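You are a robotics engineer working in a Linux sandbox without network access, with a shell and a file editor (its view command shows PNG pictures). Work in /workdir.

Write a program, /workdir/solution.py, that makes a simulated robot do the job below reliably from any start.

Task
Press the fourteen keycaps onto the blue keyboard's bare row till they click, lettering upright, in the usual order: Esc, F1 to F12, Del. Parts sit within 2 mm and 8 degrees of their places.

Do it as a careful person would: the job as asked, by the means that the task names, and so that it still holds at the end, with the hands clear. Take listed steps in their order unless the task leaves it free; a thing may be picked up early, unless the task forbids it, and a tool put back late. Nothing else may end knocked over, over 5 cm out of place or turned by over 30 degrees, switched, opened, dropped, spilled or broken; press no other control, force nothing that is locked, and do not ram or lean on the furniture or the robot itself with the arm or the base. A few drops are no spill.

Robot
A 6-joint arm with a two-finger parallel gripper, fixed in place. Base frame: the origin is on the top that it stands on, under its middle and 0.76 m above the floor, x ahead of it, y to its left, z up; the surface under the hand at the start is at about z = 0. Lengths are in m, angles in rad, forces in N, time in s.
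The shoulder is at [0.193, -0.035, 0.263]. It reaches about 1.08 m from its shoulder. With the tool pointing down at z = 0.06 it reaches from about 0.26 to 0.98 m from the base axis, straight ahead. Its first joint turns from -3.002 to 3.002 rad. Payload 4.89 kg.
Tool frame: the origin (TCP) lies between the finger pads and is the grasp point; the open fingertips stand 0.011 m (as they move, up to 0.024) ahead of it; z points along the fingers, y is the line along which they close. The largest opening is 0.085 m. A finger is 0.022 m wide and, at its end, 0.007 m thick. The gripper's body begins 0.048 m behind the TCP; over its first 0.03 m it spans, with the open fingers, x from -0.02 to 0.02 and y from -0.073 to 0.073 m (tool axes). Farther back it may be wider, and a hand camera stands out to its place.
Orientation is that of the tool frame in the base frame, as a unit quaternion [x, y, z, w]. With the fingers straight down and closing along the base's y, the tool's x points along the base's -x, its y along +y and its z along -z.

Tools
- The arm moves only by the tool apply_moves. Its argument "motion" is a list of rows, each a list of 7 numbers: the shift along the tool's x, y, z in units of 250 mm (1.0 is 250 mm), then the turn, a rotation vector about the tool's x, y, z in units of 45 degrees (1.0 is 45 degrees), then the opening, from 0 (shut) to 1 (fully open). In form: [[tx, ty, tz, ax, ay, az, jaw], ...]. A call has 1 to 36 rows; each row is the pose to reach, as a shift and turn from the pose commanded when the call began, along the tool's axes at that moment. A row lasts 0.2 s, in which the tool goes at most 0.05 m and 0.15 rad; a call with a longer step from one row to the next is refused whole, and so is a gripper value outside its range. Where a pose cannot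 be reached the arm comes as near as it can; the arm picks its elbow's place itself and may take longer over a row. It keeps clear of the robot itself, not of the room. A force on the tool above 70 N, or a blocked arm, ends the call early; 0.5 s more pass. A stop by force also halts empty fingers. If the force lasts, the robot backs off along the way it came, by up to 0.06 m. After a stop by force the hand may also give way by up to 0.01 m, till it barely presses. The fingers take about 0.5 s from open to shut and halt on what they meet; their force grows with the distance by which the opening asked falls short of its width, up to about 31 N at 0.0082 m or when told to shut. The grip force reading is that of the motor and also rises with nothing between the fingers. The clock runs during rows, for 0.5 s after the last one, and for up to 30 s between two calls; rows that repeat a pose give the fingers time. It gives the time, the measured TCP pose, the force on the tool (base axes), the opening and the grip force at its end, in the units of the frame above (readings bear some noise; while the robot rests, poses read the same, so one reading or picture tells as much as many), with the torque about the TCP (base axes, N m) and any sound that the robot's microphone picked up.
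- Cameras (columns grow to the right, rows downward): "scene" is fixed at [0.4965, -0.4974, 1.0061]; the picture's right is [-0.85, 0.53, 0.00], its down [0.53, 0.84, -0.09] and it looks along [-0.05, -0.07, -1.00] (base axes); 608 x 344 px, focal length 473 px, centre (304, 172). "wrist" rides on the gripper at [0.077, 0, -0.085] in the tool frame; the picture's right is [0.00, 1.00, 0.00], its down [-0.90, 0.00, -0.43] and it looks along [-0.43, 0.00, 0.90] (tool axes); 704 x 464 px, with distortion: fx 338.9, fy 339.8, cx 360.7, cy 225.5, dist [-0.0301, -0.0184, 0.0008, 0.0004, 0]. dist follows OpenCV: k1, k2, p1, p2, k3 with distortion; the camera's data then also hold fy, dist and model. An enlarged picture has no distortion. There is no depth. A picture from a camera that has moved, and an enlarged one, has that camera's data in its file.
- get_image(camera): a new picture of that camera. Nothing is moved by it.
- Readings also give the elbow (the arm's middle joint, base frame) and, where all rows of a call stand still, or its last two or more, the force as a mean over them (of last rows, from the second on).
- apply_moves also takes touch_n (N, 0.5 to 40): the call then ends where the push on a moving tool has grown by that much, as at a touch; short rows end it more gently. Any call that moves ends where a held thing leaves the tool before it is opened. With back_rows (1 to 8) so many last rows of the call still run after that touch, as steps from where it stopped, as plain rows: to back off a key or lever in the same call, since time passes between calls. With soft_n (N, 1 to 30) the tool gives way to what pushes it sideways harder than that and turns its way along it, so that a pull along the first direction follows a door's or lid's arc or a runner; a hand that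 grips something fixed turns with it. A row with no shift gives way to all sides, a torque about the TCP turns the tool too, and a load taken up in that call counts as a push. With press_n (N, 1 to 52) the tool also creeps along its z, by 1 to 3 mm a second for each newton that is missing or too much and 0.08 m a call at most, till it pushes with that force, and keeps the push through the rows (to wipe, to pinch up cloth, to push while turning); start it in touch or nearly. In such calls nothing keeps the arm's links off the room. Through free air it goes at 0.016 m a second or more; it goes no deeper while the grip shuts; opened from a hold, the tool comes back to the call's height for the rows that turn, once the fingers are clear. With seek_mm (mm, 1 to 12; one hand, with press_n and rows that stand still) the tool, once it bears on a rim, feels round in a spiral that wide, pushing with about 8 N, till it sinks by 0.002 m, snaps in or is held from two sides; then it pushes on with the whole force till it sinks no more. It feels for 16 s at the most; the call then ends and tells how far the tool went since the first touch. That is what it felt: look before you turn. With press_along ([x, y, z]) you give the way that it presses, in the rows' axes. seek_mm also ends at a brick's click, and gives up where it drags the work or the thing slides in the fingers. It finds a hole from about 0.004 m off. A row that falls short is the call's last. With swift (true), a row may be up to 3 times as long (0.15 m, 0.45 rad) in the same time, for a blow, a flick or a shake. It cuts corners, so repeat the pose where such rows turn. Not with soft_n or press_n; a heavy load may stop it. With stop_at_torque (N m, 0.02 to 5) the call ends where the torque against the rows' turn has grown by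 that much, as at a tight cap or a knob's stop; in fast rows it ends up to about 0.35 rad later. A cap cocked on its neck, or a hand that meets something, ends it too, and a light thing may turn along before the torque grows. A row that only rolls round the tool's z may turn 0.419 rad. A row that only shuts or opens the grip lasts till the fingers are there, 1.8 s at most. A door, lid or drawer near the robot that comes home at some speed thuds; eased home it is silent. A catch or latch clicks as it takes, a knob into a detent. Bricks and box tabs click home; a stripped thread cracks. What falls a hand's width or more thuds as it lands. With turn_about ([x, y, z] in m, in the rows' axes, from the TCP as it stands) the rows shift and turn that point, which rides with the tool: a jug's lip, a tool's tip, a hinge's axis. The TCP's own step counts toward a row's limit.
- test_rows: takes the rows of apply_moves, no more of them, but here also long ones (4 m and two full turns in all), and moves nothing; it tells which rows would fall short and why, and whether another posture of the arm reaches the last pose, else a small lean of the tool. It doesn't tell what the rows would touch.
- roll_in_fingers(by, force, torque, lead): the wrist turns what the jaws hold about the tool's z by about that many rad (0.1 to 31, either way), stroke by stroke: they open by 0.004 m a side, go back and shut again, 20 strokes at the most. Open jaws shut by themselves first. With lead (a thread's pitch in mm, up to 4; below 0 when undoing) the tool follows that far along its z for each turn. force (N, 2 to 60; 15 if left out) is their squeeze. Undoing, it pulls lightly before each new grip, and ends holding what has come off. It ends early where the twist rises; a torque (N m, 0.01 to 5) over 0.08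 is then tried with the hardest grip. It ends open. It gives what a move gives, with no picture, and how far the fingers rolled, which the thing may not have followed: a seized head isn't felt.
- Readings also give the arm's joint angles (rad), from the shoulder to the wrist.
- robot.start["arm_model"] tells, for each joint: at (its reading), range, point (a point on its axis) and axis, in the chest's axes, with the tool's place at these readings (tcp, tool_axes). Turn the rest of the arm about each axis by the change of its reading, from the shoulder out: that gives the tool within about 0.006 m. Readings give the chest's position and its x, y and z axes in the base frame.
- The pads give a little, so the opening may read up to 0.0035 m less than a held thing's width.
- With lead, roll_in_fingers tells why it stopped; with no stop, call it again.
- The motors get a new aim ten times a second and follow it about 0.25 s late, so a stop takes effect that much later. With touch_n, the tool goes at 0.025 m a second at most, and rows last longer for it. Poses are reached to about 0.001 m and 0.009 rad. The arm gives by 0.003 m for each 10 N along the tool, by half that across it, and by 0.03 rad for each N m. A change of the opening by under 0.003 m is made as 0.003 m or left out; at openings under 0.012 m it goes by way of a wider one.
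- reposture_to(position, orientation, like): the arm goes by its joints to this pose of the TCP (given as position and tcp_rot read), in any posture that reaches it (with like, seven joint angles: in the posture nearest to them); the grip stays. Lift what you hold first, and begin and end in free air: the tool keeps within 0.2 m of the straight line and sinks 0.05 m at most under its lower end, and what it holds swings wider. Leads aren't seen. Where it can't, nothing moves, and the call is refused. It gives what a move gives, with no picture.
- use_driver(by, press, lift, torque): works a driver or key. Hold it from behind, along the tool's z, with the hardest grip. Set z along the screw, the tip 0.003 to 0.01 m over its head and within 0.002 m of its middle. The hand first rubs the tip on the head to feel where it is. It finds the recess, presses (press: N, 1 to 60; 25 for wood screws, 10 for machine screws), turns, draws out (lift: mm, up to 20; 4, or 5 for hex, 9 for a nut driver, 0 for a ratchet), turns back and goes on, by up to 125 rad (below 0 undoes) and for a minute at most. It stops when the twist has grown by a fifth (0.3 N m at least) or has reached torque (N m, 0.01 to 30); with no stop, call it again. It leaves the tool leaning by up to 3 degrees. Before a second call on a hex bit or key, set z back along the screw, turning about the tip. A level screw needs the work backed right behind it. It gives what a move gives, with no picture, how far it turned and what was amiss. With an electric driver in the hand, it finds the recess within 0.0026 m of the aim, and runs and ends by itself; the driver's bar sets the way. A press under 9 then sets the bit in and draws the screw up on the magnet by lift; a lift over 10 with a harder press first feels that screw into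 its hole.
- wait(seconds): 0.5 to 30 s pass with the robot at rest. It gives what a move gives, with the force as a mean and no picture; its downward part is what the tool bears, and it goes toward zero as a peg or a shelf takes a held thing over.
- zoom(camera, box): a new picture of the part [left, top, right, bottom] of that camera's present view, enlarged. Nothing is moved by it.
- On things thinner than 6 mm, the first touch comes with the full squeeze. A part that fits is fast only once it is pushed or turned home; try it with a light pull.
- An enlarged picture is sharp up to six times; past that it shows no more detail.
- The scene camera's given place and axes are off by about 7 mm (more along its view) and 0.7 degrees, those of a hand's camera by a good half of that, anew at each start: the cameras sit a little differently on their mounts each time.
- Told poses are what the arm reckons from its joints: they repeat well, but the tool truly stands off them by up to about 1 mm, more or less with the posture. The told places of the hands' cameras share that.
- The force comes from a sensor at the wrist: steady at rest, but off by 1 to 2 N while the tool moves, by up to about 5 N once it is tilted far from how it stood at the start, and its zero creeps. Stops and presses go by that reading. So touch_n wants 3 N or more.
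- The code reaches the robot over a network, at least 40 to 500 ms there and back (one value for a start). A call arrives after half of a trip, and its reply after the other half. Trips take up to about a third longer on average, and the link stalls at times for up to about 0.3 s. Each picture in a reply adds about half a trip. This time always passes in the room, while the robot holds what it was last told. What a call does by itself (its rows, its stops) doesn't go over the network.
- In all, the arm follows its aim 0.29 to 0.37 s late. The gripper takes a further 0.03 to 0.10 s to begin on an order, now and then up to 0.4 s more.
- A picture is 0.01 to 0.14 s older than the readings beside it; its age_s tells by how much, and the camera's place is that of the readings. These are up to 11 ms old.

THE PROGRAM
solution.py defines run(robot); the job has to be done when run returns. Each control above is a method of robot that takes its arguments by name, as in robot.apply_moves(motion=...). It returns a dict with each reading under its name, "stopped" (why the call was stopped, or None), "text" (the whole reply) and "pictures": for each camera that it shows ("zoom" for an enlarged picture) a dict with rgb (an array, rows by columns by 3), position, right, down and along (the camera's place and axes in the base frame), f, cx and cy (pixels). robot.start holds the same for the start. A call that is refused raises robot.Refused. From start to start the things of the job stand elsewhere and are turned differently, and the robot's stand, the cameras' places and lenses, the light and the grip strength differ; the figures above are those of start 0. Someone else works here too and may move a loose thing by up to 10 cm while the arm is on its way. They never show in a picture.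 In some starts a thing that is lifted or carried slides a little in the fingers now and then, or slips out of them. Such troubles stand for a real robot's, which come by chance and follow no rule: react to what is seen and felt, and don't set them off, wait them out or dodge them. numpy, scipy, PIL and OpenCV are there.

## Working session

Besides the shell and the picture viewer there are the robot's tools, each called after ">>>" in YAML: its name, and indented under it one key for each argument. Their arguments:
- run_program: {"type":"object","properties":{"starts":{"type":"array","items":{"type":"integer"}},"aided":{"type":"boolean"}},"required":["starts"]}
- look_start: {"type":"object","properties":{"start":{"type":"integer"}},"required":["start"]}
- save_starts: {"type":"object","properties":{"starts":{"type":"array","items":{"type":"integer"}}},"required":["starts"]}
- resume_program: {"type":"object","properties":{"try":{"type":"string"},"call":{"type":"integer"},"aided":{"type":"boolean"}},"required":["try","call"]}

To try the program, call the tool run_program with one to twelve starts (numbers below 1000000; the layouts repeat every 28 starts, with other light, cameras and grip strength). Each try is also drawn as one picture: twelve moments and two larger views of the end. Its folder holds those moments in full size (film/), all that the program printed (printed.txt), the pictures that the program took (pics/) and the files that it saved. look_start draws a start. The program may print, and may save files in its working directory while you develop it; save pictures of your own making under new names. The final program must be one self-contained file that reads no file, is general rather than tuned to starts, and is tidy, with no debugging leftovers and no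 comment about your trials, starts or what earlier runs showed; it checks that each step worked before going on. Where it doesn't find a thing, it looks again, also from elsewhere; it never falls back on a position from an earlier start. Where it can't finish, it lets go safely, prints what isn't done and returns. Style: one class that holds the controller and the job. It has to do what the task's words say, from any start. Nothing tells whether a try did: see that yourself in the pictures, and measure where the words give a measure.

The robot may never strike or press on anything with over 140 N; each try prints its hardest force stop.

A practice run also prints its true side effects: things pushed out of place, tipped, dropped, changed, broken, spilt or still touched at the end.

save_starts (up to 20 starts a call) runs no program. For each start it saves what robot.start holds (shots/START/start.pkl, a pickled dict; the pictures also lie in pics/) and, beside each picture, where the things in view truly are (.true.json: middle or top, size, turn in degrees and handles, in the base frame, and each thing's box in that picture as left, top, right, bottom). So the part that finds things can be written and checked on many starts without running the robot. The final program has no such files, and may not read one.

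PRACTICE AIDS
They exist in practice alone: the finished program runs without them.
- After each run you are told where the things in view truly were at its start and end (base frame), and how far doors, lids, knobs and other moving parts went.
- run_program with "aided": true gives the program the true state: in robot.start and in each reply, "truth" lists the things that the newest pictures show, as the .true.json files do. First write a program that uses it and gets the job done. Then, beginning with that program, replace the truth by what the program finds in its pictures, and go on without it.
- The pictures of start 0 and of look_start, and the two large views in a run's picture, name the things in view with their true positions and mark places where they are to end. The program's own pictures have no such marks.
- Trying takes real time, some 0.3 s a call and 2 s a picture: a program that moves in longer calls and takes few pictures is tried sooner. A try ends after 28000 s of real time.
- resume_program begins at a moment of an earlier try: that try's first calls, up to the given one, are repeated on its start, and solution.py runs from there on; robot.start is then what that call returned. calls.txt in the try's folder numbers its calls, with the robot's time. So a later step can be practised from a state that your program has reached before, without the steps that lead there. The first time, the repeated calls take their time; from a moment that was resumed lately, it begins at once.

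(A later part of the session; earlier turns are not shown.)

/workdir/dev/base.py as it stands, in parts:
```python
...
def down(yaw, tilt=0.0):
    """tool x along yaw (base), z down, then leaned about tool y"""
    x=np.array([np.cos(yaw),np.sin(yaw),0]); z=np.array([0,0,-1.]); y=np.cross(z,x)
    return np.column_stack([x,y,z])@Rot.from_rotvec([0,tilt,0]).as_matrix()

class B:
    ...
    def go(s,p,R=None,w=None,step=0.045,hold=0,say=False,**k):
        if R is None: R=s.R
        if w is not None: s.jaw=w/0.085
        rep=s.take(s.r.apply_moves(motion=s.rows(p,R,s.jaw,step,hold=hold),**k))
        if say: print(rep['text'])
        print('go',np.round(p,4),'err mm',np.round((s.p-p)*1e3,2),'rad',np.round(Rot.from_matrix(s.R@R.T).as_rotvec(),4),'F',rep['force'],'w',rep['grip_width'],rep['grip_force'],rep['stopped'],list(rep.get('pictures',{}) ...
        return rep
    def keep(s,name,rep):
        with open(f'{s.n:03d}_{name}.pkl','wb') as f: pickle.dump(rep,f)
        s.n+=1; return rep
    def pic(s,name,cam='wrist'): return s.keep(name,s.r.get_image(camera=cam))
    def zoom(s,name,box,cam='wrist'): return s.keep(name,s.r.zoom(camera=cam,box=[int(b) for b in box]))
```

>>> run_program:
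  starts: [4]
  aided: true

```text
start 4: the program crashed; ended at 0 s after 0 calls; force stops 0; side effects: none; picture: runs/004_start4/film.png
truly, at the start (base frame, m): blue keyboard middle [0.347, -0.023, 0.017], turned 90.0 degrees; keycap middle [0.484, 0.024, 0.01], turned -156.0 degrees; keycap middle [0.532, 0.024, 0.01], turned 174.0 degrees; keycap middle [0.536, -0.078, 0.01], turned 7.0 degrees; keycap middle [0.607, -0.156, 0.006], turned 101.0 degrees; keycap middle [0.602, 0.164, 0.006], turned -105.0 degrees; keycap middle [0.414, 0.191, 0.006], turned 65.0 degrees; keycap middle [0.612, -0.261, 0.006], turned 57.0 degrees; keycap middle [0.248, -0.216, 0.006], turned 16.0 degrees; keycap middle [0.523, 0.07, 0.01], turned -37.0 degrees; keycap middle [0.635, 0.016, 0.006], turned 53.0 degrees; keycap middle [0.561, -0.303, 0.006], turned -37.0 degrees; keycap middle [0.62, -0.075, 0.006], turned -49.0 degrees; keycap middle [0.422, -0.215, 0.006], turned 154.0 degrees; keycap middle [0.479, -0.063, 0.01], turned -150.0 degrees; drying tray middle [0.508, -0.152, 0.004], turned 90.0 degrees
truly, at the end (base frame, m): blue keyboard middle [0.347, -0.023, 0.017], turned 90.0 degrees; keycap middle [0.484, 0.024, 0.01], turned -156.0 degrees; keycap middle [0.532, 0.024, 0.01], turned 174.0 degrees; keycap middle [0.536, -0.078, 0.01], turned 7.0 degrees; keycap middle [0.607, -0.156, 0.006], turned 101.0 degrees; keycap middle [0.602, 0.164, 0.006], turned -105.0 degrees; keycap middle [0.414, 0.191, 0.006], turned 65.0 degrees; keycap middle [0.612, -0.261, 0.006], turned 57.0 degrees; keycap middle [0.248, -0.216, 0.006], turned 16.0 degrees; keycap middle [0.523, 0.07, 0.01], turned -37.0 degrees; keycap middle [0.635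, 0.016, 0.006], turned 53.0 degrees; keycap middle [0.561, -0.303, 0.006], turned -37.0 degrees; keycap middle [0.62, -0.075, 0.006], turned -49.0 degrees; keycap middle [0.422, -0.215, 0.006], turned 154.0 degrees; keycap middle [0.479, -0.063, 0.01], turned -150.0 degrees; drying tray middle [0.508, -0.152, 0.004], turned 90.0 degrees
/workdir/runs/004_start4 True
<class 'list'> [{'name': 'blue keyboard', 'centre': [0.347, -0.023, 0.017], 'size': [0.326, 0.144, 0.033], 'yaw': 90.0, 'tilt': 0, 'foot_top_z': [0.0, 0.033]}]
Traceback (most recent call last):
  File "solution.py", line 38, in run
    x0,y0,x1,y1=kb['box']
                ~~^^^^^^^
KeyError: 'box'
```

```bash
cd /workdir; python3 - <<'E'
s=open('solution.py').read()
s=s.replace("x0,y0,x1,y1=kb['box']\n","kb['box']=[215,120,385,220]\n")
open('solution.py','w').write(s)
E
```

```text
(no output)
```

>>> run_program:
  starts: [4]
  aided: true

```text
start 4: the program ran to its end; ended at 13 s after 22 calls; force stops 0; side effects: none; picture: runs/005_start4/film.png
truly, at the start (base frame, m): blue keyboard middle [0.347, -0.023, 0.017], turned 90.0 degrees; keycap middle [0.484, 0.024, 0.01], turned -156.0 degrees; keycap middle [0.532, 0.024, 0.01], turned 174.0 degrees; keycap middle [0.536, -0.078, 0.01], turned 7.0 degrees; keycap middle [0.607, -0.156, 0.006], turned 101.0 degrees; keycap middle [0.602, 0.164, 0.006], turned -105.0 degrees; keycap middle [0.414, 0.191, 0.006], turned 65.0 degrees; keycap middle [0.612, -0.261, 0.006], turned 57.0 degrees; keycap middle [0.248, -0.216, 0.006], turned 16.0 degrees; keycap middle [0.523, 0.07, 0.01], turned -37.0 degrees; keycap middle [0.635, 0.016, 0.006], turned 53.0 degrees; keycap middle [0.561, -0.303, 0.006], turned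 -37.0 degrees; keycap middle [0.62, -0.075, 0.006], turned -49.0 degrees; keycap middle [0.422, -0.215, 0.006], turned 154.0 degrees; keycap middle [0.479, -0.063, 0.01], turned -150.0 degrees; drying tray middle [0.508, -0.152, 0.004], turned 90.0 degrees
truly, at the end (base frame, m): blue keyboard middle [0.347, -0.023, 0.017], turned 90.0 degrees; keycap middle [0.484, 0.024, 0.01], turned -156.0 degrees; keycap middle [0.532, 0.024, 0.01], turned 174.0 degrees; keycap middle [0.536, -0.078, 0.01], turned 7.0 degrees; keycap middle [0.607, -0.156, 0.006], turned 101.0 degrees; keycap middle [0.602, 0.164, 0.006], turned -105.0 degrees; keycap middle [0.414, 0.191, 0.006], turned 65.0 degrees; keycap middle [0.612, -0.261, 0.006], turned 57.0 degrees; keycap middle [0.248, -0.216, 0.006], turned 16.0 degrees; keycap middle [0.523, 0.07, 0.01], turned -37.0 degrees; keycap middle [0.635, 0.016, 0.006], turned 53.0 degrees; keycap middle [0.561, -0.303, 0.006], turned -37.0 degrees; keycap middle [0.62, -0.075, 0.006], turned -49.0 degrees; keycap middle [0.422, -0.215, 0.006], turned 154.0 degrees; keycap middle [0.479, -0.063, 0.01], turned -150.0 degrees; drying tray middle [0.508, 0.092, 0.004], turned 90.0 degrees
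, 'yaw': 65.0, 'tilt': 0, 'foot_top_z': [0.0, 0.012]}, {'name': 'keycap', 'centre': [0.612, -0.261, 0.006], 'size': [0.018, 0.018, 0.012], 'yaw': 57.0, 'tilt': 0, 'foot_top_z': [0.0, 0.012]}, {'name': 'keycap', 'centre': [0.248, -0.216, 0.006], 'size': [0.018, 0.018, 0.012], 'yaw': 16.0, 'tilt': 0, 'foot_top_z': [0.0, 0.012]}, {'name': 'keycap', 'centre': [0.523, 0.07, 0.01], 'size': [0.018, 0.018, 0.012], 'yaw': -37.0, 'tilt': 0, 'foot_top_z': [0.004, 0.016]}, {'name': 'keycap', 'centre': [0.635, 0.016, 0.006], 'size': [0.018, 0.018, 0.012], 'yaw': 53.0, 'tilt': 0, 'foot_top_z': [0.0, 0.012]}, {'name': 'keycap', 'centre': [0.561, -0.303, 0.006], 'size': [0.018, 0.018, 0.012], 'yaw': -37.0, 'tilt': 0, 'foot_top_z': [0.0, 0.012]}, {'name': 'keycap', 'centre': [0.62, -0.075, 0.006], 'size': [0.018, 0.018, 0.012], 'yaw': -49.0, 'tilt': 0, 'foot_top_z': [0.0, 0.012]}, {'name': 'keycap', 'centre': [0.422, -0.215, 0.006], 'size': [0.018, 0.018, 0.012], 'yaw': 154.0, 'tilt': 0, 'foot_top_z': [0.0, 0.012]}, {'name': 'keycap', 'centre': [0.479, -0.063, 0.01], 'size': [0.018, 0.018, 0.012], 'yaw': -150.0, 'tilt': 0, 'foot_top_z': [0.004, 0.016]}, {'name': 'drying tray', 'centre': [0.508, 0.092, 0.004], 'size': [0.214, 0.132, 0.007], 'yaw': 90.0, 'tilt': 0, 'foot_top_z': [0.0, 0.007]}], 'pictures': {}}
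go [ 0.297 -0.023  0.097] err mm [12.9  0.5 28.8] rad [-0.0016  0.0016 -1.5768] F [0.2, 0.6, 0.1] w 0.0297 0.0 None [] None t 5.3
go [ 0.297 -0.023  0.057] err mm [12.9  0.5 68.8] rad [-0.0016  0.0016 -1.5768] F [0.1, 0.6, 0.0] w 0.0297 0.1 None [] None t 6.7
go [ 0.297 -0.023  0.137] err mm [ 11.8   0.5 -11.6] rad [-0.0016  0.0016 -1.5668] F [0.1, -0.4, 0.5] w 0.0297 0.1 None [] None t 8.1
{'name': 'keycap', 'centre': [0.484, 0.024, 0.01], 'size': [0.018, 0.018, 0.012], 'yaw': -156.0, 'tilt': 0, 'foot_top_z': [0.004, 0.016]}
go [0.484 0.024 0.09 ] err mm [0.7 0.2 1.3] rad [-0.0024  0.0015 -0.0017] F [0.0, -0.3, 0.2] w 0.0297 0.0 None [] None t 9.9
go [0.484 0.024 0.045] err mm [ 0.6  0.1 -0. ] rad [ 0.0024 -0.0015 -0.0017] F [0.4, 0.0, 0.2] w 0.0 16.9 None [] None t 11.7
time: 13.2
position: [0.4845, 0.0241, 0.0448]
tcp_rot: [-0.207, 0.978, 0.004, 0.002]
force: [0.4, 0.0, 0.2]
mean force: [0.28, -0.11, 0.22]
ft_torque: [-0.01, 0.06, 0.01]
grip_width: 0.0
grip_force: 17.2
joint angles: [-0.269, 0.401, 0.0, 2.384, 2.786, 1.562, -0.686]
elbow: [0.222, -0.037, 0.654]
chest position: [0.0002, -0.0001, 0.2629]
chest axes: [[1.0, 0.0, 0.0], [0.0, 1.0, 0.0], [0.0, 0.0, 1.0]]
```

```bash
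cd /workdir/runs/005_start4; ls . pics; cut -c1-700 printed.txt | head -60; cat calls.txt | cut -c1-150
```

```text
.:
000_skb.pkl
001_scaps.pkl
002_kb.pkl
003_row.pkl
004_rowz.pkl
005_row2.pkl
006_row2z.pkl
007_row3.pkl
008_row3z.pkl
009_cap.pkl
010_capz.pkl
011_cap2.pkl
012_cap2z.pkl
calls.txt
film
film.png
pics
printed.txt
solution.py

pics:
000_scene.json
000_scene.png
000_wrist.json
000_wrist.png
001_zoom.json
001_zoom.png
002_zoom.json
002_zoom.png
004_wrist.json
004_wrist.png
006_wrist.json
006_wrist.png
007_zoom.json
007_zoom.png
011_wrist.json
011_wrist.png
012_zoom.json
012_zoom.png
014_wrist.json
014_wrist.png
015_zoom.json
015_zoom.png
018_wrist.json
018_wrist.png
019_zoom.json
019_zoom.png
022_wrist.json
022_wrist.png
023_zoom.json
023_zoom.png
/workdir/runs/005_start4 True
<class 'list'> [{'name': 'blue keyboard', 'centre': [0.347, -0.023, 0.017], 'size': [0.326, 0.144, 0.033], 'yaw': 90.0, 'tilt': 0, 'foot_top_z': [0.0, 0.033]}]
3.44 times; it has an f, cx and cy of its own {'position': array([ 0.5444, -0.0368,  0.9854]), 'right': array([0.1331, 0.9911, 0.    ]), 'down': array([ 0.9713, -0.1304, -0.199 ]), 'along': array([-0.1972,  0.0265, -0.98  ]), 'f': 1469.7, 'cx': 317.8, 'cy': 178.9, 'age_s': 0.033} (344, 608, 3) ['stopped', 'text', '3.44 times; it has an f, cx and cy of its own', 'truth', 'pictures']
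{'position': array([ 0.5444, -0.0368,  0.9854]), 'right': array([0.1331, 0.9911, 0.    ]), 'down': array([ 0.9713, -0.1304, -0.199 ]), 'along': array([-0.1972,  0.0265, -0.98  ]), 'f': 1469.7, 'cx': 77.0, 'cy': -96.3, 'age_s': 0.053} (344, 608, 3)
time: 2.1
position: [0.3468, -0.0232, 0.2169]
tcp_rot: [-0.002, 1.0, -0.002, -0.001]
force: [0.3, -0.3, 0.0]
ft_torque: [0.03, 0.03, 0.0]
grip_width: 0.0851
grip_force: 0.0
joint angles: [-0.559, -0.466, 0.0, 2.525, 2.059, 1.576, -0.562]
elbow: [-0.0978, 0.107, 0.643]
joints allow a turn about the tool's z of: [3.491, -2.443]
chest position: [0.0002, -0.0001, 0.2629]
chest axes: [[1.0, 0.0001, 0.0], [-0.0001, 1.0, 0.0], [0.0, 0.0, 1.0]]
go [ 0.347 -0.023  0.217] err mm [-0.2 -0.2 -0.1] rad [-0.004  0.002  0.004] F [0.3, -0.3, 0.0] w 0.0851 0.0 None [] None t 2.1
taken ['stopped', 'text', 'taken', 'truth', 'pictures']
go [ 0.297 -0.023  0.097] err mm [12.9  0.3 29.1] rad [ 0.002 -0.    -0.006] F [0.0, 0.3, 0.4] w 0.0297 0.0 None [] None t 3.7
{'position': array([ 0.2331, -0.0221,  0.2097]), 'right': array([3.8e-03, 1.0e+00, 8.0e-04]), 'down': array([ 0.9028, -0.0038,  0.4301]), 'along': array([ 4.301e-01, -9.000e-04, -9.028e-01]), 'f': 1301.0, 'cx': 354.9, 'cy': 290.2, 'age_s': 0.029} (461, 704, 3)
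{'stopped': None, 'text': "would fall short: row 11, 12 (row 11: the arm would meet the robot's body; short by 0.0 m and 0.105 rad; no clear posture reaches the last pose from here; it does with the tool turned by [0.0, -0.262, 0.0] rad about the base axes)", 'would fall short': "row 11, 12 (row 11: the arm would meet the robot's body; short by 0.0 m and 0.105 rad; no clear posture reaches the last pose from here; it does with the tool turned by [0.0, -0.262, 0.0] rad about the base axes)", 'truth': [{'name': 'blue keyboard', 'centre': [0.347, -0.023, 0.017], 'size': [0.326, 0.144, 0.033], 'yaw': 90.0, 'tilt': 0, 'foot_top_z': [0.0, 0.033]}, {'name': 'keycap', 'centre': [0.484, 0.024, 0.01],
go [ 0.297 -0.023  0.097] err mm [12.9  0.5 28.8] rad [-0.0016  0.0016 -1.5768] F [0.2, 0.6, 0.1] w 0.0297 0.0 None [] None t 5.3
go [ 0.297 -0.023  0.057] err mm [12.9  0.5 68.8] rad [-0.0016  0.0016 -1.5768] F [0.1, 0.6, 0.0] w 0.0297 0.1 None [] None t 6.7
go [ 0.297 -0.023  0.137] err mm [ 11.8   0.5 -11.6] rad [-0.0016  0.0016 -1.5668] F [0.1, -0.4, 0.5] w 0.0297 0.1 None [] None t 8.1
{'name': 'keycap', 'centre': [0.484, 0.024, 0.01], 'size': [0.018, 0.018, 0.012], 'yaw': -156.0, 'tilt': 0, 'foot_top_z': [0.004, 0.016]}
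go [0.484 0.024 0.09 ] err mm [0.7 0.2 1.3] rad [-0.0024  0.0015 -0.0017] F [0.0, -0.3, 0.2] w 0.0297 0.0 None [] None t 9.9
go [0.484 0.024 0.045] err mm [ 0.6  0.1 -0. ] rad [ 0.0024 -0.0015 -0.0017] F [0.4, 0.0, 0.2] w 0.0 16.9 None [] None t 11.7
time: 13.2
position: [0.4845, 0.0241, 0.0448]
tcp_rot: [-0.207, 0.978, 0.004, 0.002]
force: [0.4, 0.0, 0.2]
mean force: [0.28, -0.11, 0.22]
ft_torque: [-0.01, 0.06, 0.01]
grip_width: 0.0
grip_force: 17.2
joint angles: [-0.269, 0.401, 0.0, 2.384, 2.786, 1.562, -0.686]
elbow: [0.222, -0.037, 0.654]
chest position: [0.0002, -0.0001, 0.2629]
chest axes: [[1.0, 0.0, 0.0], [0.0, 1.0, 0.0], [0.0, 0.0, 1.0]]
1 0.1 s zoom
2 0.3 s zoom
3 2.1 s apply_moves
4 2.3 s get_image
5 3.7 s apply_moves
6 3.9 s get_image
7 4.1 s zoom
8 4.3 s test_rows
9 5.3 s apply_moves
10 5.4 s get_image
11 5.7 s zoom
12 6.7 s apply_moves
13 6.8 s get_image
14 7.0 s zoom
15 8.1 s apply_moves
16 9.9 s apply_moves
17 10.0 s get_image
18 10.2 s zoom
19 11.7 s apply_moves
20 11.8 s get_image
21 12.0 s zoom
22 13.2 s wait
```

View /workdir/runs/005_start4/film.png

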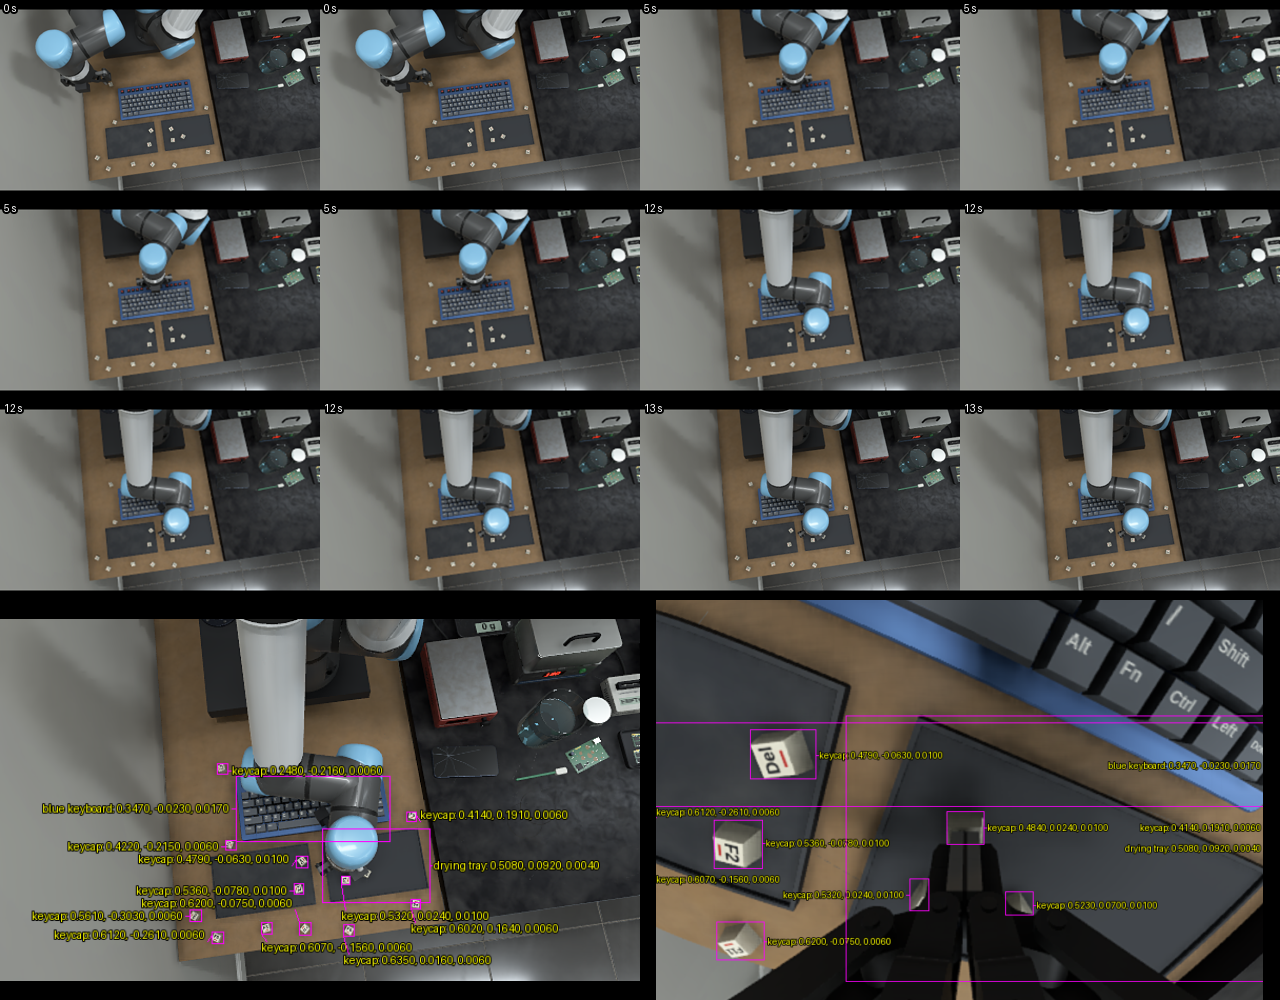

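```bash
cd /workdir; cat > dev/tile.py <<'E'
import sys, cv2, numpy as np
def tile(ims,cols,W=704,H=464):
    out=[]
    for im in ims:
        s=min(W/im.shape[1],H/im.shape[0]); im=cv2.resize(im,None,fx=s,fy=s,interpolation=cv2.INTER_AREA if s<1 else cv2.INTER_CUBIC)
        c=np.zeros((H,W,3),np.uint8); 
        if im.ndim==2: im=cv2.cvtColor(im,cv2.COLOR_GRAY2BGR)
        c[:min(H,im.shape[0]),:min(W,im.shape[1])]=im[:H,:W]; out.append(c)
    while len(out)%cols: out.append(np.zeros((H,W,3),np.uint8))
    return np.vstack([np.hstack(out[i:i+cols]) for i in range(0,len(out),cols)])
if __name__=='__main__':
    cols=int(sys.argv[2]); W=int(sys.argv[3]); ims=[]
    for f in sys.argv[4:]:
        im=cv2.imread(f); cv2.putText(im,f.split('/')[-1],(4,16),0,0.5,(0,255,255),1); ims.append(im)
    cv2.imwrite(sys.argv[1],tile(ims,cols,W,W*464//704))
E
cd runs/005_start4/pics; python3 /workdir/dev/tile.py /workdir/tmp/a.png 2 704 001_zoom.png 002_zoom.png 004_wrist.png 006_wrist.png 007_zoom.png 018_wrist.png;  python3 /workdir/dev/tile.py /workdir/tmp/b.png 2 704 019_zoom.png 022_wrist.png 023_zoom.png 015_zoom.png
```

```text
(no output)
```

View /workdir/tmp/a.png

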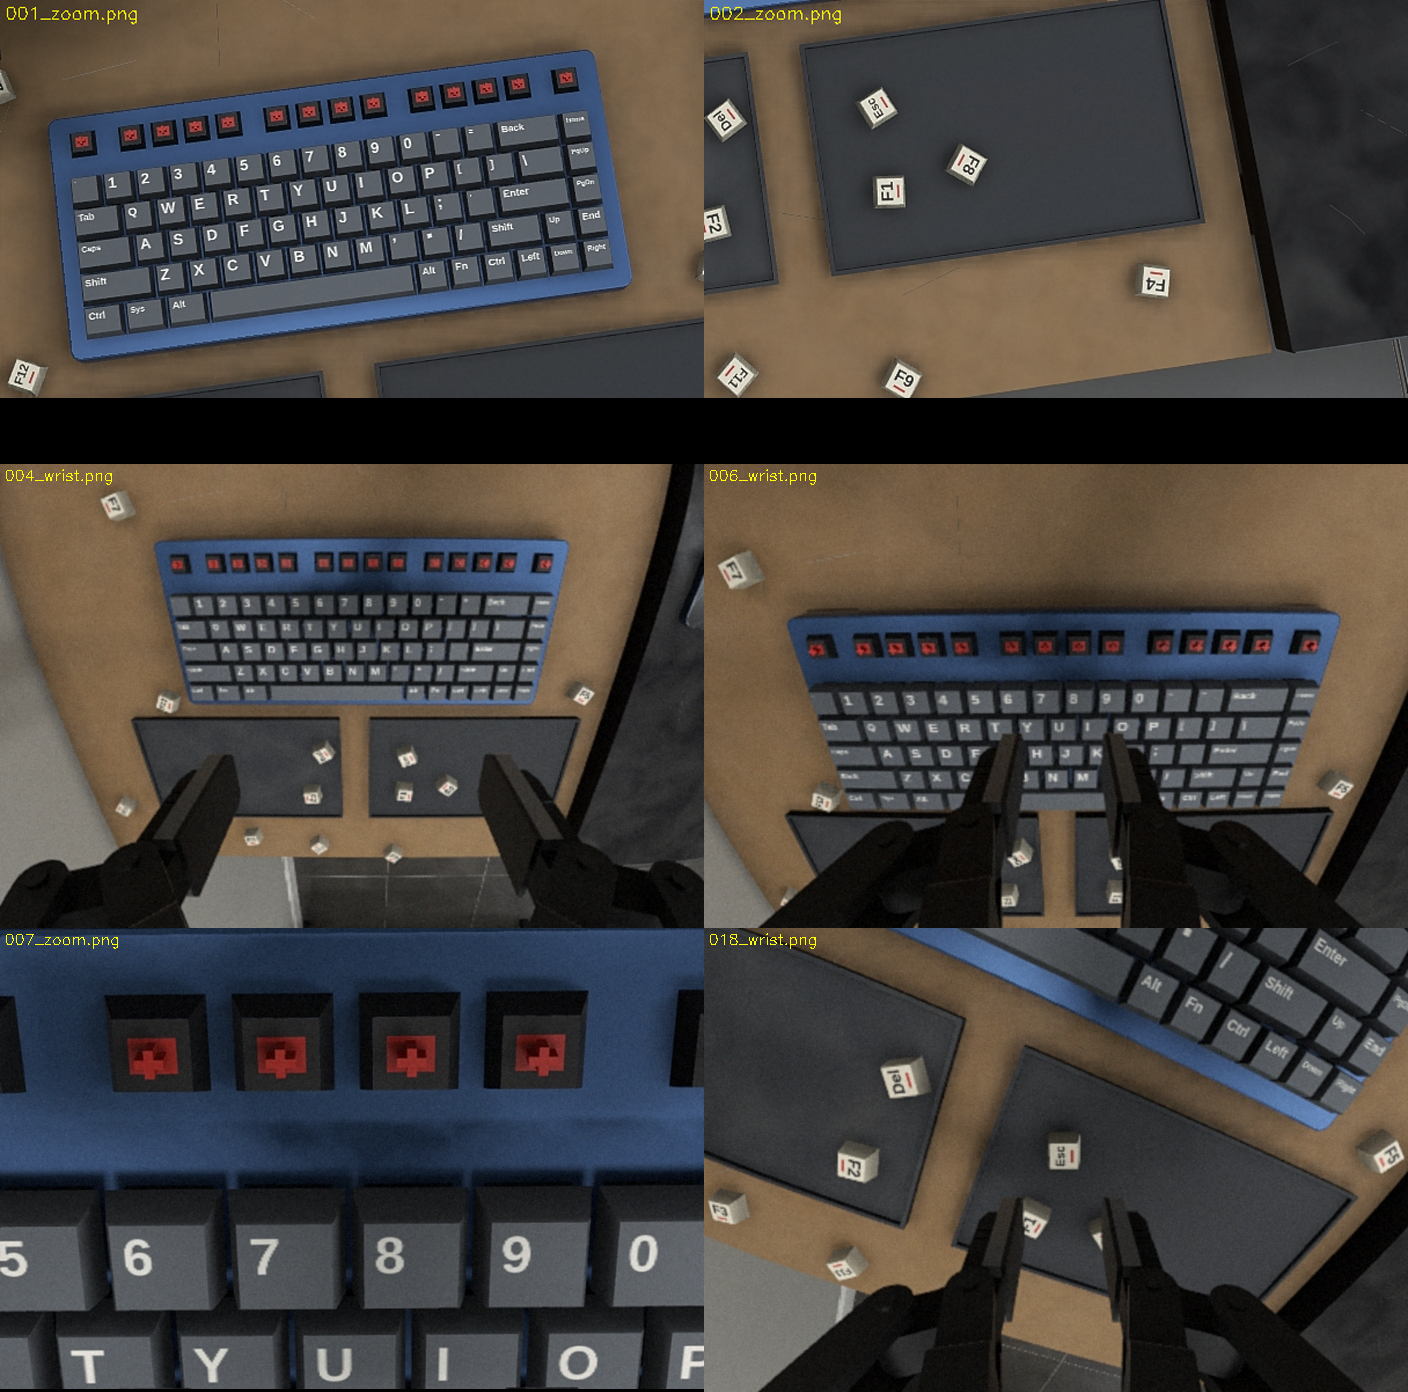

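View /workdir/tmp/b.png

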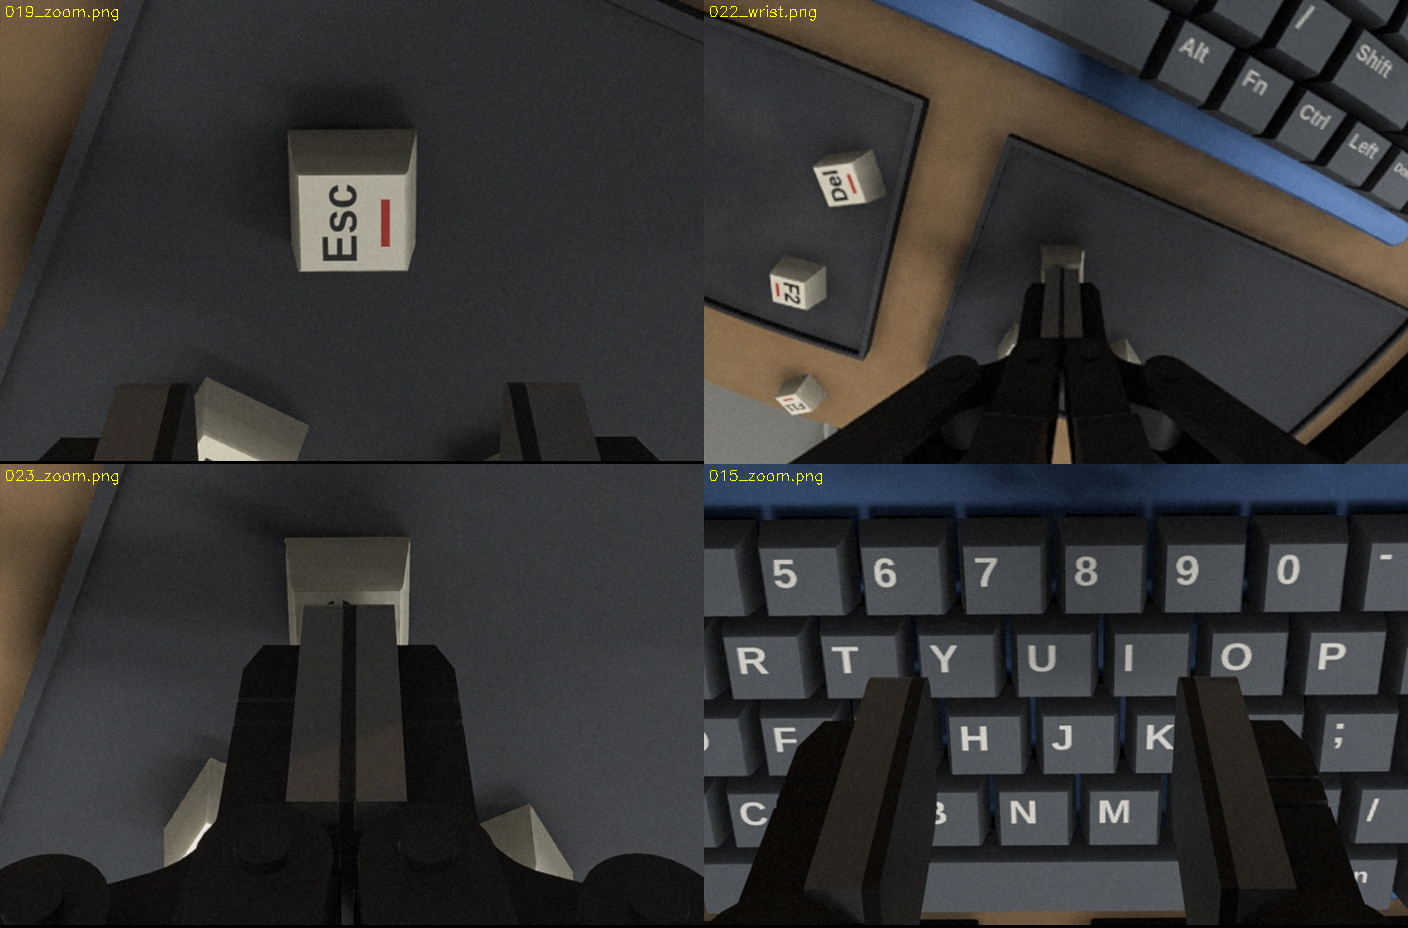

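```bash
cd /workdir; python3 - <<'E'
import json,pickle,numpy as np
for s in range(40):
    t=json.load(open(f'shots/{s}/pics/000_scene.true.json'))['things']
    d=pickle.load(open(f'shots/{s}/start.pkl','rb'))
    kb=[x for x in t if 'keyboard' in x['name']][0]
    caps=[x for x in t if x['name']=='keycap']
    a=np.radians(kb['yaw']); u=np.array([np.cos(a),np.sin(a)]); v=np.array([-u[1],u[0]])
    c=np.array(kb['centre'][:2]); o=[]
    for k in(-7.5,7.5):
        p=c+u*k*.01905+v*.053-[.06,0]; o+=[round(np.linalg.norm(p),3), round((np.degrees(np.arctan2(p[1],p[0])-a)+90)%180-90)]
    w=d['pictures']['wrist']; m=d['arm_model']
    if s<28: print(s,kb['size'],set(tuple(x['size']) for x in caps),o,np.round(w['dist'],4),w['cx'],w['cy'],w['fy'],m['point'][0],m['range'][0],d['chest position'], d['joint angles'][4:6])
E
cat dev/base.py - > solution.py <<'E'

def run(robot):
    b=B(robot)
    T=robot.start['truth']
    kb=[t for t in T if 'keyboard' in t['name']][0]
    c=np.array(kb['centre']); a=np.radians(kb['yaw'])
    u=np.array([np.cos(a),np.sin(a),0]); v=np.array([-np.sin(a),np.cos(a),0])
    def view(name,tgt,yaw,dist,tilt=0,zoom=None,w=None):
        R=down(yaw,tilt)
        # target on the optical axis
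        p=tgt-R@(np.array([0.077,0,-0.085])+dist*np.array([-0.43,0,0.903]))
        r=b.go(p,R,w=w,hold=1); b.keep(name+'_mv',r); b.pic(name)
        if zoom: b.zoom(name+'z',[360-352/zoom,225-232/zoom,360+352/zoom,225+232/zoom])
    b.go(c+[0,0,0.2],down(np.pi))
    row=c+v*0.053+[0,0,0.012]
    for i,(yaw,tilt) in enumerate([(a+np.pi/2,0),(a+np.pi,0),(a+1.5*np.pi,0),(a+1.5*np.pi,0.44),(a+np.pi,0.44)]):
        view(f'kb{i}',c+[0,0,0.015],yaw,0.26,tilt,2)
        view(f'st{i}',row+u*0.0095,yaw,0.185,tilt,6)
    caps=[t for t in T if t['name']=='keycap']
    caps.sort(key=lambda t:np.linalg.norm(np.array(t['centre'])-[0.5,0.3,0]))
    t=caps[0]; print(t); cc=np.array(t['centre'])
    y0=np.radians(t['yaw']+90*round((220-t['yaw'])/90))
    for i,(dy,tilt) in enumerate([(0,0),(0.78,0),(-0.78,0),(-1.57,0),(0,0.44),(0,-0.3)]):
        view(f'cap{i}',cc,y0+dy,0.175 if tilt>=0 else 0.2,tilt,6)
    b.go(cc+[0,0,0.1],down(y0))
    for w in(0.085,0.06,0.04,0.026,0.016,0.0):
        b.keep('fing_mv',b.go(b.p,w=w,hold=3)); b.pic('fing')
    b.zoom('fingz',[280,220,440,380])
    b.zoom('sc',[0,0,608,344],'scene')
E
```

```text
0 [0.326, 0.144, 0.033] {(0.018, 0.018, 0.012)} [np.float64(0.91), -12, np.float64(0.634), -18] [-0.0301 -0.0184  0.0008  0.0004  0.    ] 360.7 225.5 339.8 [0.06, 0.0, 0.0] [-2.96706, 2.96706] [0.0002, 0.0, 0.2631] [1.944, 1.571]
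1 [0.326, 0.144, 0.033] {(0.018, 0.018, 0.012)} [np.float64(0.661), -7, np.float64(0.945), -5] [-0.0301 -0.0184  0.0008  0.0004  0.    ] 360.7 225.5 339.8 [0.06, 0.0, 0.0] [-2.96706, 2.96706] [0.0, 0.0001, 0.2627] [2.053, 1.567]
2 [0.326, 0.144, 0.033] {(0.018, 0.018, 0.012)} [np.float64(0.508), -16, np.float64(0.786), -10] [-0.0301 -0.0184  0.0008  0.0004  0.    ] 360.7 225.5 339.8 [0.06, 0.0, 0.0] [-2.96706, 2.96706] [-0.0, 0.0, 0.2628] [1.894, 1.571]
3 [0.326, 0.144, 0.033] {(0.018, 0.018, 0.012)} [np.float64(1.035), -28, np.float64(0.796), -38] [-0.0301 -0.0184  0.0008  0.0004  0.    ] 360.7 225.5 339.8 [0.06, 0.0, 0.0] [-2.96706, 2.96706] [0.0, -0.0001, 0.263] [1.958, 1.571]
4 [0.326, 0.144, 0.033] {(0.018, 0.018, 0.012)} [np.float64(0.287), 55, np.float64(0.263), -63] [-0.0301 -0.0184  0.0008  0.0004  0.    ] 360.7 225.5 339.8 [0.06, 0.0, 0.0] [-2.96706, 2.96706] [0.0002, -0.0002, 0.2629] [2.023, 1.571]
5 [0.326, 0.144, 0.033] {(0.018, 0.018, 0.012)} [np.float64(0.891), -20, np.float64(0.631), -29] [-0.0301 -0.0184  0.0008  0.0004  0.    ] 360.7 225.5 339.8 [0.06, 0.0, 0.0] [-2.96706, 2.96706] [0.0, -0.0, 0.2631] [2.051, 1.571]
6 [0.326, 0.144, 0.033] {(0.018, 0.018, 0.012)} [np.float64(0.895), -39, np.float64(0.697), -54] [-0.0301 -0.0184  0.0008  0.0004  0.    ] 360.7 225.5 339.8 [0.06, 0.0, 0.0] [-2.96706, 2.96706] [-0.0, 0.0, 0.2629] [1.995, 1.571]
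7 [0.326, 0.144, 0.033] {(0.018, 0.018, 0.012)} [np.float64(0.616), -17, np.float64(0.893), -12] [-0.0301 -0.0184  0.0008  0.0004  0.    ] 360.7 225.5 339.8 [0.06, 0.0, 0.0] [-2.96706, 2.96706] [0.0001, 0.0, 0.2629] [2.026, 1.571]
8 [0.326, 0.144, 0.033] {(0.018, 0.018, 0.012)} [np.float64(0.597), -7, np.float64(0.882), -4] [-0.0301 -0.0184  0.0008  0.0004  0.    ] 360.7 225.5 339.8 [0.06, 0.0, 0.0] [-2.96706, 2.96706] [0.0001, 0.0001, 0.2629] [2.098, 1.571]
9 [0.326, 0.144, 0.033] {(0.018, 0.018, 0.012)} [np.float64(0.877), -7, np.float64(0.594), -10] [-0.0301 -0.0184  0.0008  0.0004  0.    ] 360.7 225.5 339.8 [0.06, 0.0, 0.0] [-2.96706, 2.96706] [0.0001, -0.0001, 0.2629] [1.967, 1.571]
10 [0.326, 0.144, 0.033] {(0.018, 0.018, 0.012)} [np.float64(0.555), -61, np.float64(0.736), -41] [-0.0301 -0.0184  0.0008  0.0004  0.    ] 360.7 225.5 339.8 [0.06, 0.0, 0.0] [-2.96706, 2.96706] [0.0001, -0.0, 0.2631] [1.955, 1.571]
11 [0.326, 0.144, 0.033] {(0.018, 0.018, 0.012)} [np.float64(0.899), -9, np.float64(0.618), -13] [-0.0301 -0.0184  0.0008  0.0004  0.    ] 360.7 225.5 339.8 [0.06, 0.0, 0.0] [-2.96706, 2.96706] [-0.0, -0.0001, 0.2631] [2.014, 1.571]
12 [0.326, 0.144, 0.033] {(0.018, 0.018, 0.012)} [np.float64(0.995), -2, np.float64(0.709), -2] [-0.0301 -0.0184  0.0008  0.0004  0.    ] 360.7 225.5 339.8 [0.06, 0.0, 0.0] [-2.96706, 2.96706] [0.0, 0.0001, 0.2629] [2.136, 1.571]
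13 [0.326, 0.144, 0.033] {(0.018, 0.018, 0.012)} [np.float64(0.307), 44, np.float64(0.225), -73] [-0.0301 -0.0184  0.0008  0.0004  0.    ] 360.7 225.5 339.8 [0.06, 0.0, 0.0] [-2.96706, 2.96706] [-0.0002, -0.0, 0.263] [2.023, 1.571]
14 [0.326, 0.144, 0.033] {(0.018, 0.018, 0.012)} [np.float64(0.911), -18, np.float64(0.647), -26] [-0.0301 -0.0184  0.0008  0.0004  0.    ] 360.7 225.5 339.8 [0.06, 0.0, 0.0] [-2.96706, 2.96706] [0.0001, 0.0002, 0.2629] [2.122, 1.571]
15 [0.326, 0.144, 0.033] {(0.018, 0.018, 0.012)} [np.float64(0.896), -39, np.float64(0.698), -54] [-0.0301 -0.0184  0.0008  0.0004  0.    ] 360.7 225.5 339.8 [0.06, 0.0, 0.0] [-2.96706, 2.96706] [0.0, -0.0002, 0.263] [1.911, 1.571]
16 [0.326, 0.144, 0.033] {(0.018, 0.018, 0.012)} [np.float64(0.483), -14, np.float64(0.763), -9] [-0.0301 -0.0184  0.0008  0.0004  0.    ] 360.7 225.5 339.8 [0.06, 0.0, 0.0] [-2.96706, 2.96706] [-0.0001, 0.0001, 0.2629] [1.918, 1.569]
17 [0.326, 0.144, 0.033] {(0.018, 0.018, 0.012)} [np.float64(0.722), -2, np.float64(1.008), -1] [-0.0301 -0.0184  0.0008  0.0004  0.    ] 360.7 225.5 339.8 [0.06, 0.0, 0.0] [-2.96706, 2.96706] [0.0001, 0.0001, 0.2631] [1.988, 1.571]
18 [0.326, 0.144, 0.033] {(0.018, 0.018, 0.012)} [np.float64(0.284), 51, np.float64(0.245), -64] [-0.0301 -0.0184  0.0008  0.0004  0.    ] 360.7 225.5 339.8 [0.06, 0.0, 0.0] [-2.96706, 2.96706] [0.0001, 0.0002, 0.2629] [2.063, 1.571]
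19 [0.326, 0.144, 0.033] {(0.018, 0.018, 0.012)} [np.float64(0.894), -11, np.float64(0.616), -16] [-0.0301 -0.0184  0.0008  0.0004  0.    ] 360.7 225.5 339.8 [0.06, 0.0, 0.0] [-2.96706, 2.96706] [-0.0, -0.0, 0.263] [2.135, 1.569]
20 [0.326, 0.144, 0.033] {(0.018, 0.018, 0.012)} [np.float64(0.514), -19, np.float64(0.79), -12] [-0.0301 -0.0184  0.0008  0.0004  0.    ] 360.7 225.5 339.8 [0.06, 0.0, 0.0] [-2.96706, 2.96706] [0.0, -0.0, 0.2629] [1.918, 1.571]
21 [0.326, 0.144, 0.033] {(0.018, 0.018, 0.012)} [np.float64(0.851), -36, np.float64(0.643), -52] [-0.0301 -0.0184  0.0008  0.0004  0.    ] 360.7 225.5 339.8 [0.06, 0.0, 0.0] [-2.96706, 2.96706] [0.0001, -0.0001, 0.2628] [2.115, 1.571]
22 [0.326, 0.144, 0.033] {(0.018, 0.018, 0.012)} [np.float64(0.936), -14, np.float64(0.661), -19] [-0.0301 -0.0184  0.0008  0.0004  0.    ] 360.7 225.5 339.8 [0.06, 0.0, 0.0] [-2.96706, 2.96706] [-0.0001, 0.0001, 0.263] [1.972, 1.571]
23 [0.326, 0.144, 0.033] {(0.018, 0.018, 0.012)} [np.float64(0.854), -17, np.float64(0.587), -25] [-0.0301 -0.0184  0.0008  0.0004  0.    ] 360.7 225.5 339.8 [0.06, 0.0, 0.0] [-2.96706, 2.96706] [0.0, -0.0001, 0.2629] [1.866, 1.571]
24 [0.326, 0.144, 0.033] {(0.018, 0.018, 0.012)} [np.float64(0.901), -17, np.float64(0.632), -24] [-0.0301 -0.0184  0.0008  0.0004  0.    ] 360.7 225.5 339.8 [0.06, 0.0, 0.0] [-2.96706, 2.96706] [0.0001, -0.0001, 0.263] [1.859, 1.571]
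25 [0.326, 0.144, 0.033] {(0.018, 0.018, 0.012)} [np.float64(1.024), -6, np.float64(0.74), -8] [-0.0301 -0.0184  0.0008  0.0004  0.    ] 360.7 225.5 339.8 [0.06, 0.0, 0.0] [-2.96706, 2.96706] [0.0001, -0.0, 0.263] [2.114, 1.573]
26 [0.326, 0.144, 0.033] {(0.018, 0.018, 0.012)} [np.float64(0.964), -13, np.float64(0.688), -18] [-0.0301 -0.0184  0.0008  0.0004  0.    ] 360.7 225.5 339.8 [0.06, 0.0, 0.0] [-2.96706, 2.96706] [0.0003, -0.0001, 0.2631] [2.131, 1.571]
27 [0.326, 0.144, 0.033] {(0.018, 0.018, 0.012)} [np.float64(0.767), -19, np.float64(0.506), -30] [-0.0301 -0.0184  0.0008  0.0004  0.    ] 360.7 225.5 339.8 [0.06, 0.0, 0.0] [-2.96706, 2.96706] [-0.0001, 0.0001, 0.2631] [1.883, 1.571]
```

>>> run_program:
  starts: [2]
  aided: true

```text
start 2: the program ran to its end; ended at 69 s after 64 calls; force stops 0; side effects: none; picture: runs/006_start2/film.png
truly, at the start (base frame, m): blue keyboard middle [0.652, 0.291, -0.003], turned 43.0 degrees; keycap middle [0.361, 0.423, -0.014], turned -100.0 degrees; keycap middle [0.64, 0.536, -0.01], turned -82.0 degrees; keycap middle [0.314, 0.406, -0.014], turned -71.0 degrees; keycap middle [0.595, 0.504, -0.01], turned 28.0 degrees; keycap middle [0.767, 0.47, -0.014], turned 140.0 degrees; keycap middle [0.43, 0.502, -0.014], turned -30.0 degrees; keycap middle [0.657, 0.696, -0.014], turned 164.0 degrees; keycap middle [0.502, 0.593, -0.014], turned 150.0 degrees; keycap middle [0.374, 0.31, -0.01], turned 43.0 degrees; keycap middle [0.382, 0.469, -0.014], turned 68.0 degrees; keycap middle [0.461, 0.567, -0.014], turned 79.0 degrees; keycap middle [0.475, 0.41, -0.01], turned -98.0 degrees; keycap middle [0.561, 0.44, -0.01], turned 63.0 degrees; keycap middle [0.41, 0.351, -0.01], turned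 165.0 degrees; drying tray middle [0.429, 0.35, -0.016], turned -134.0 degrees
truly, at the end (base frame, m): blue keyboard middle [0.652, 0.291, -0.003], turned 43.0 degrees; keycap middle [0.361, 0.423, -0.014], turned -100.0 degrees; keycap middle [0.64, 0.536, -0.01], turned -82.0 degrees; keycap middle [0.314, 0.406, -0.014], turned -71.0 degrees; keycap middle [0.595, 0.504, -0.01], turned 28.0 degrees; keycap middle [0.767, 0.47, -0.014], turned 140.0 degrees; keycap middle [0.43, 0.502, -0.014], turned -30.0 degrees; keycap middle [0.657, 0.696, -0.014], turned 164.0 degrees; keycap middle [0.502, 0.593, -0.014], turned 150.0 degrees; keycap middle [0.374, 0.31, -0.01], turned 43.0 degrees; keycap middle [0.382, 0.469, -0.014], turned 68.0 degrees; keycap middle [0.461, 0.567, -0.014], turned 79.0 degrees; keycap middle [0.475, 0.41, -0.01], turned -98.0 degrees; keycap middle [0.561, 0.44, -0.01], turned 63.0 degrees; keycap middle [0.41, 0.351, -0.01], turned 165.0 degrees; drying tray middle [0.429, 0.35, -0.016], turned -134.0 degrees
0.63 -0.65  0.52] rad [ 0.0029 -0.0034 -0.0023] F [0.8, 1.2, 0.3] w 0.0853 0.0 None [] None t 17.8
go [0.6245 0.3344 0.0911] err mm [-0.04  0.32 -0.66] rad [-0.0053 -0.0021 -0.0023] F [0.9, 0.4, 0.5] w 0.0853 0.0 None [] None t 20.3
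go [0.63   0.3146 0.1623] err mm [0.14 0.27 1.16] rad [0.0014 0.0044 0.0025] F [0.7, 1.0, -0.2] w 0.0853 0.1 None [] None t 22.9
go [0.6005 0.3601 0.0843] err mm [ 0.26 -0.01 -1.13] rad [0.0014 0.0044 0.0025] F [0.7, 0.8, 0.2] w 0.0853 0.1 None [] None t 25.4
go [0.6756 0.313  0.1623] err mm [-0.23 -0.54  0.26] rad [-0.0016 -0.0075 -0.0006] F [0.8, 0.7, -0.3] w 0.0853 0.0 None [] None t 29.6
go [0.6467 0.3585 0.0843] err mm [-0.48  0.6  -0.03] rad [0.002  0.0007 0.0002] F [1.3, 0.0, -0.3] w 0.0853 0.0 None [] None t 32.1
{'name': 'keycap', 'centre': [0.41, 0.351, -0.01], 'size': [0.018, 0.018, 0.012], 'yaw': 165.0, 'tilt': 0, 'foot_top_z': [-0.016, -0.004]}
go [0.4105 0.3527 0.063 ] err mm [0.05 0.51 1.48] rad [ 0.0012 -0.0016 -0.0048] F [1.0, 0.3, 0.8] w 0.0853 0.1 None [] None t 35.1
go [0.4091 0.3525 0.063 ] err mm [ 0.47  0.08 -0.42] rad [0.     0.     0.0009] F [0.4, 0.4, 0.2] w 0.0853 0.0 None [] None t 38.2
go [0.4115 0.3519 0.063 ] err mm [-0.11 -0.38 -0.72] rad [-0.001   0.0039  0.0051] F [0.7, 0.2, 0.8] w 0.0853 0.1 None [] None t 42.5
go [0.4117 0.3505 0.063 ] err mm [ 0.41 -0.15  0.27] rad [0.0025 0.0037 0.0004] F [0.7, 0.9, 0.4] w 0.0853 0.0 None [] None t 45.5
go [0.4185 0.3826 0.0553] err mm [-0.46  0.03  0.28] rad [-0.0068 -0.006  -0.0027] F [1.1, 0.8, -0.5] w 0.0853 0.2 None [] None t 49.8
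go [0.4005 0.3154 0.0787] err mm [ 0.04 -0.21 -0.07] rad [ 0.0008  0.0001 -0.005 ] F [0.5, 0.1, 1.2] w 0.0853 0.1 None [] None t 52.8
go [0.41  0.351 0.09 ] err mm [-0.4  0.  -0.2] rad [-0.0012  0.0016  0.0036] F [0.3, 0.2, 0.3] w 0.0853 0.1 None [] None t 55.1
go [0.4096 0.351  0.0898] err mm [0. 0. 0.] rad [-0.     -0.     -0.0028] F [0.3, 0.1, 0.3] w 0.0853 0.0 None [] None t 56.8
go [0.4096 0.351  0.0898] err mm [0. 0. 0.] rad [0. 0. 0.] F [0.5, 0.3, 0.5] w 0.0601 0.1 None [] None t 59.1
go [0.4096 0.351  0.0898] err mm [0. 0. 0.] rad [0. 0. 0.] F [0.6, -0.1, 0.1] w 0.04 0.1 None [] None t 61.4
go [0.4096 0.351  0.0898] err mm [0. 0. 0.] rad [0. 0. 0.] F [0.2, 0.1, 0.1] w 0.026 0.1 None [] None t 63.7
go [0.4096 0.351  0.0898] err mm [ 0.   0.  -0.1] rad [0. 0. 0.] F [0.2, -0.1, 0.3] w 0.016 0.0 None [] None t 66.0
go [0.4096 0.351  0.0897] err mm [0. 0. 0.] rad [0. 0. 0.] F [0.2, 0.3, 0.3] w 0.0 19.9 None [] None t 68.3
```

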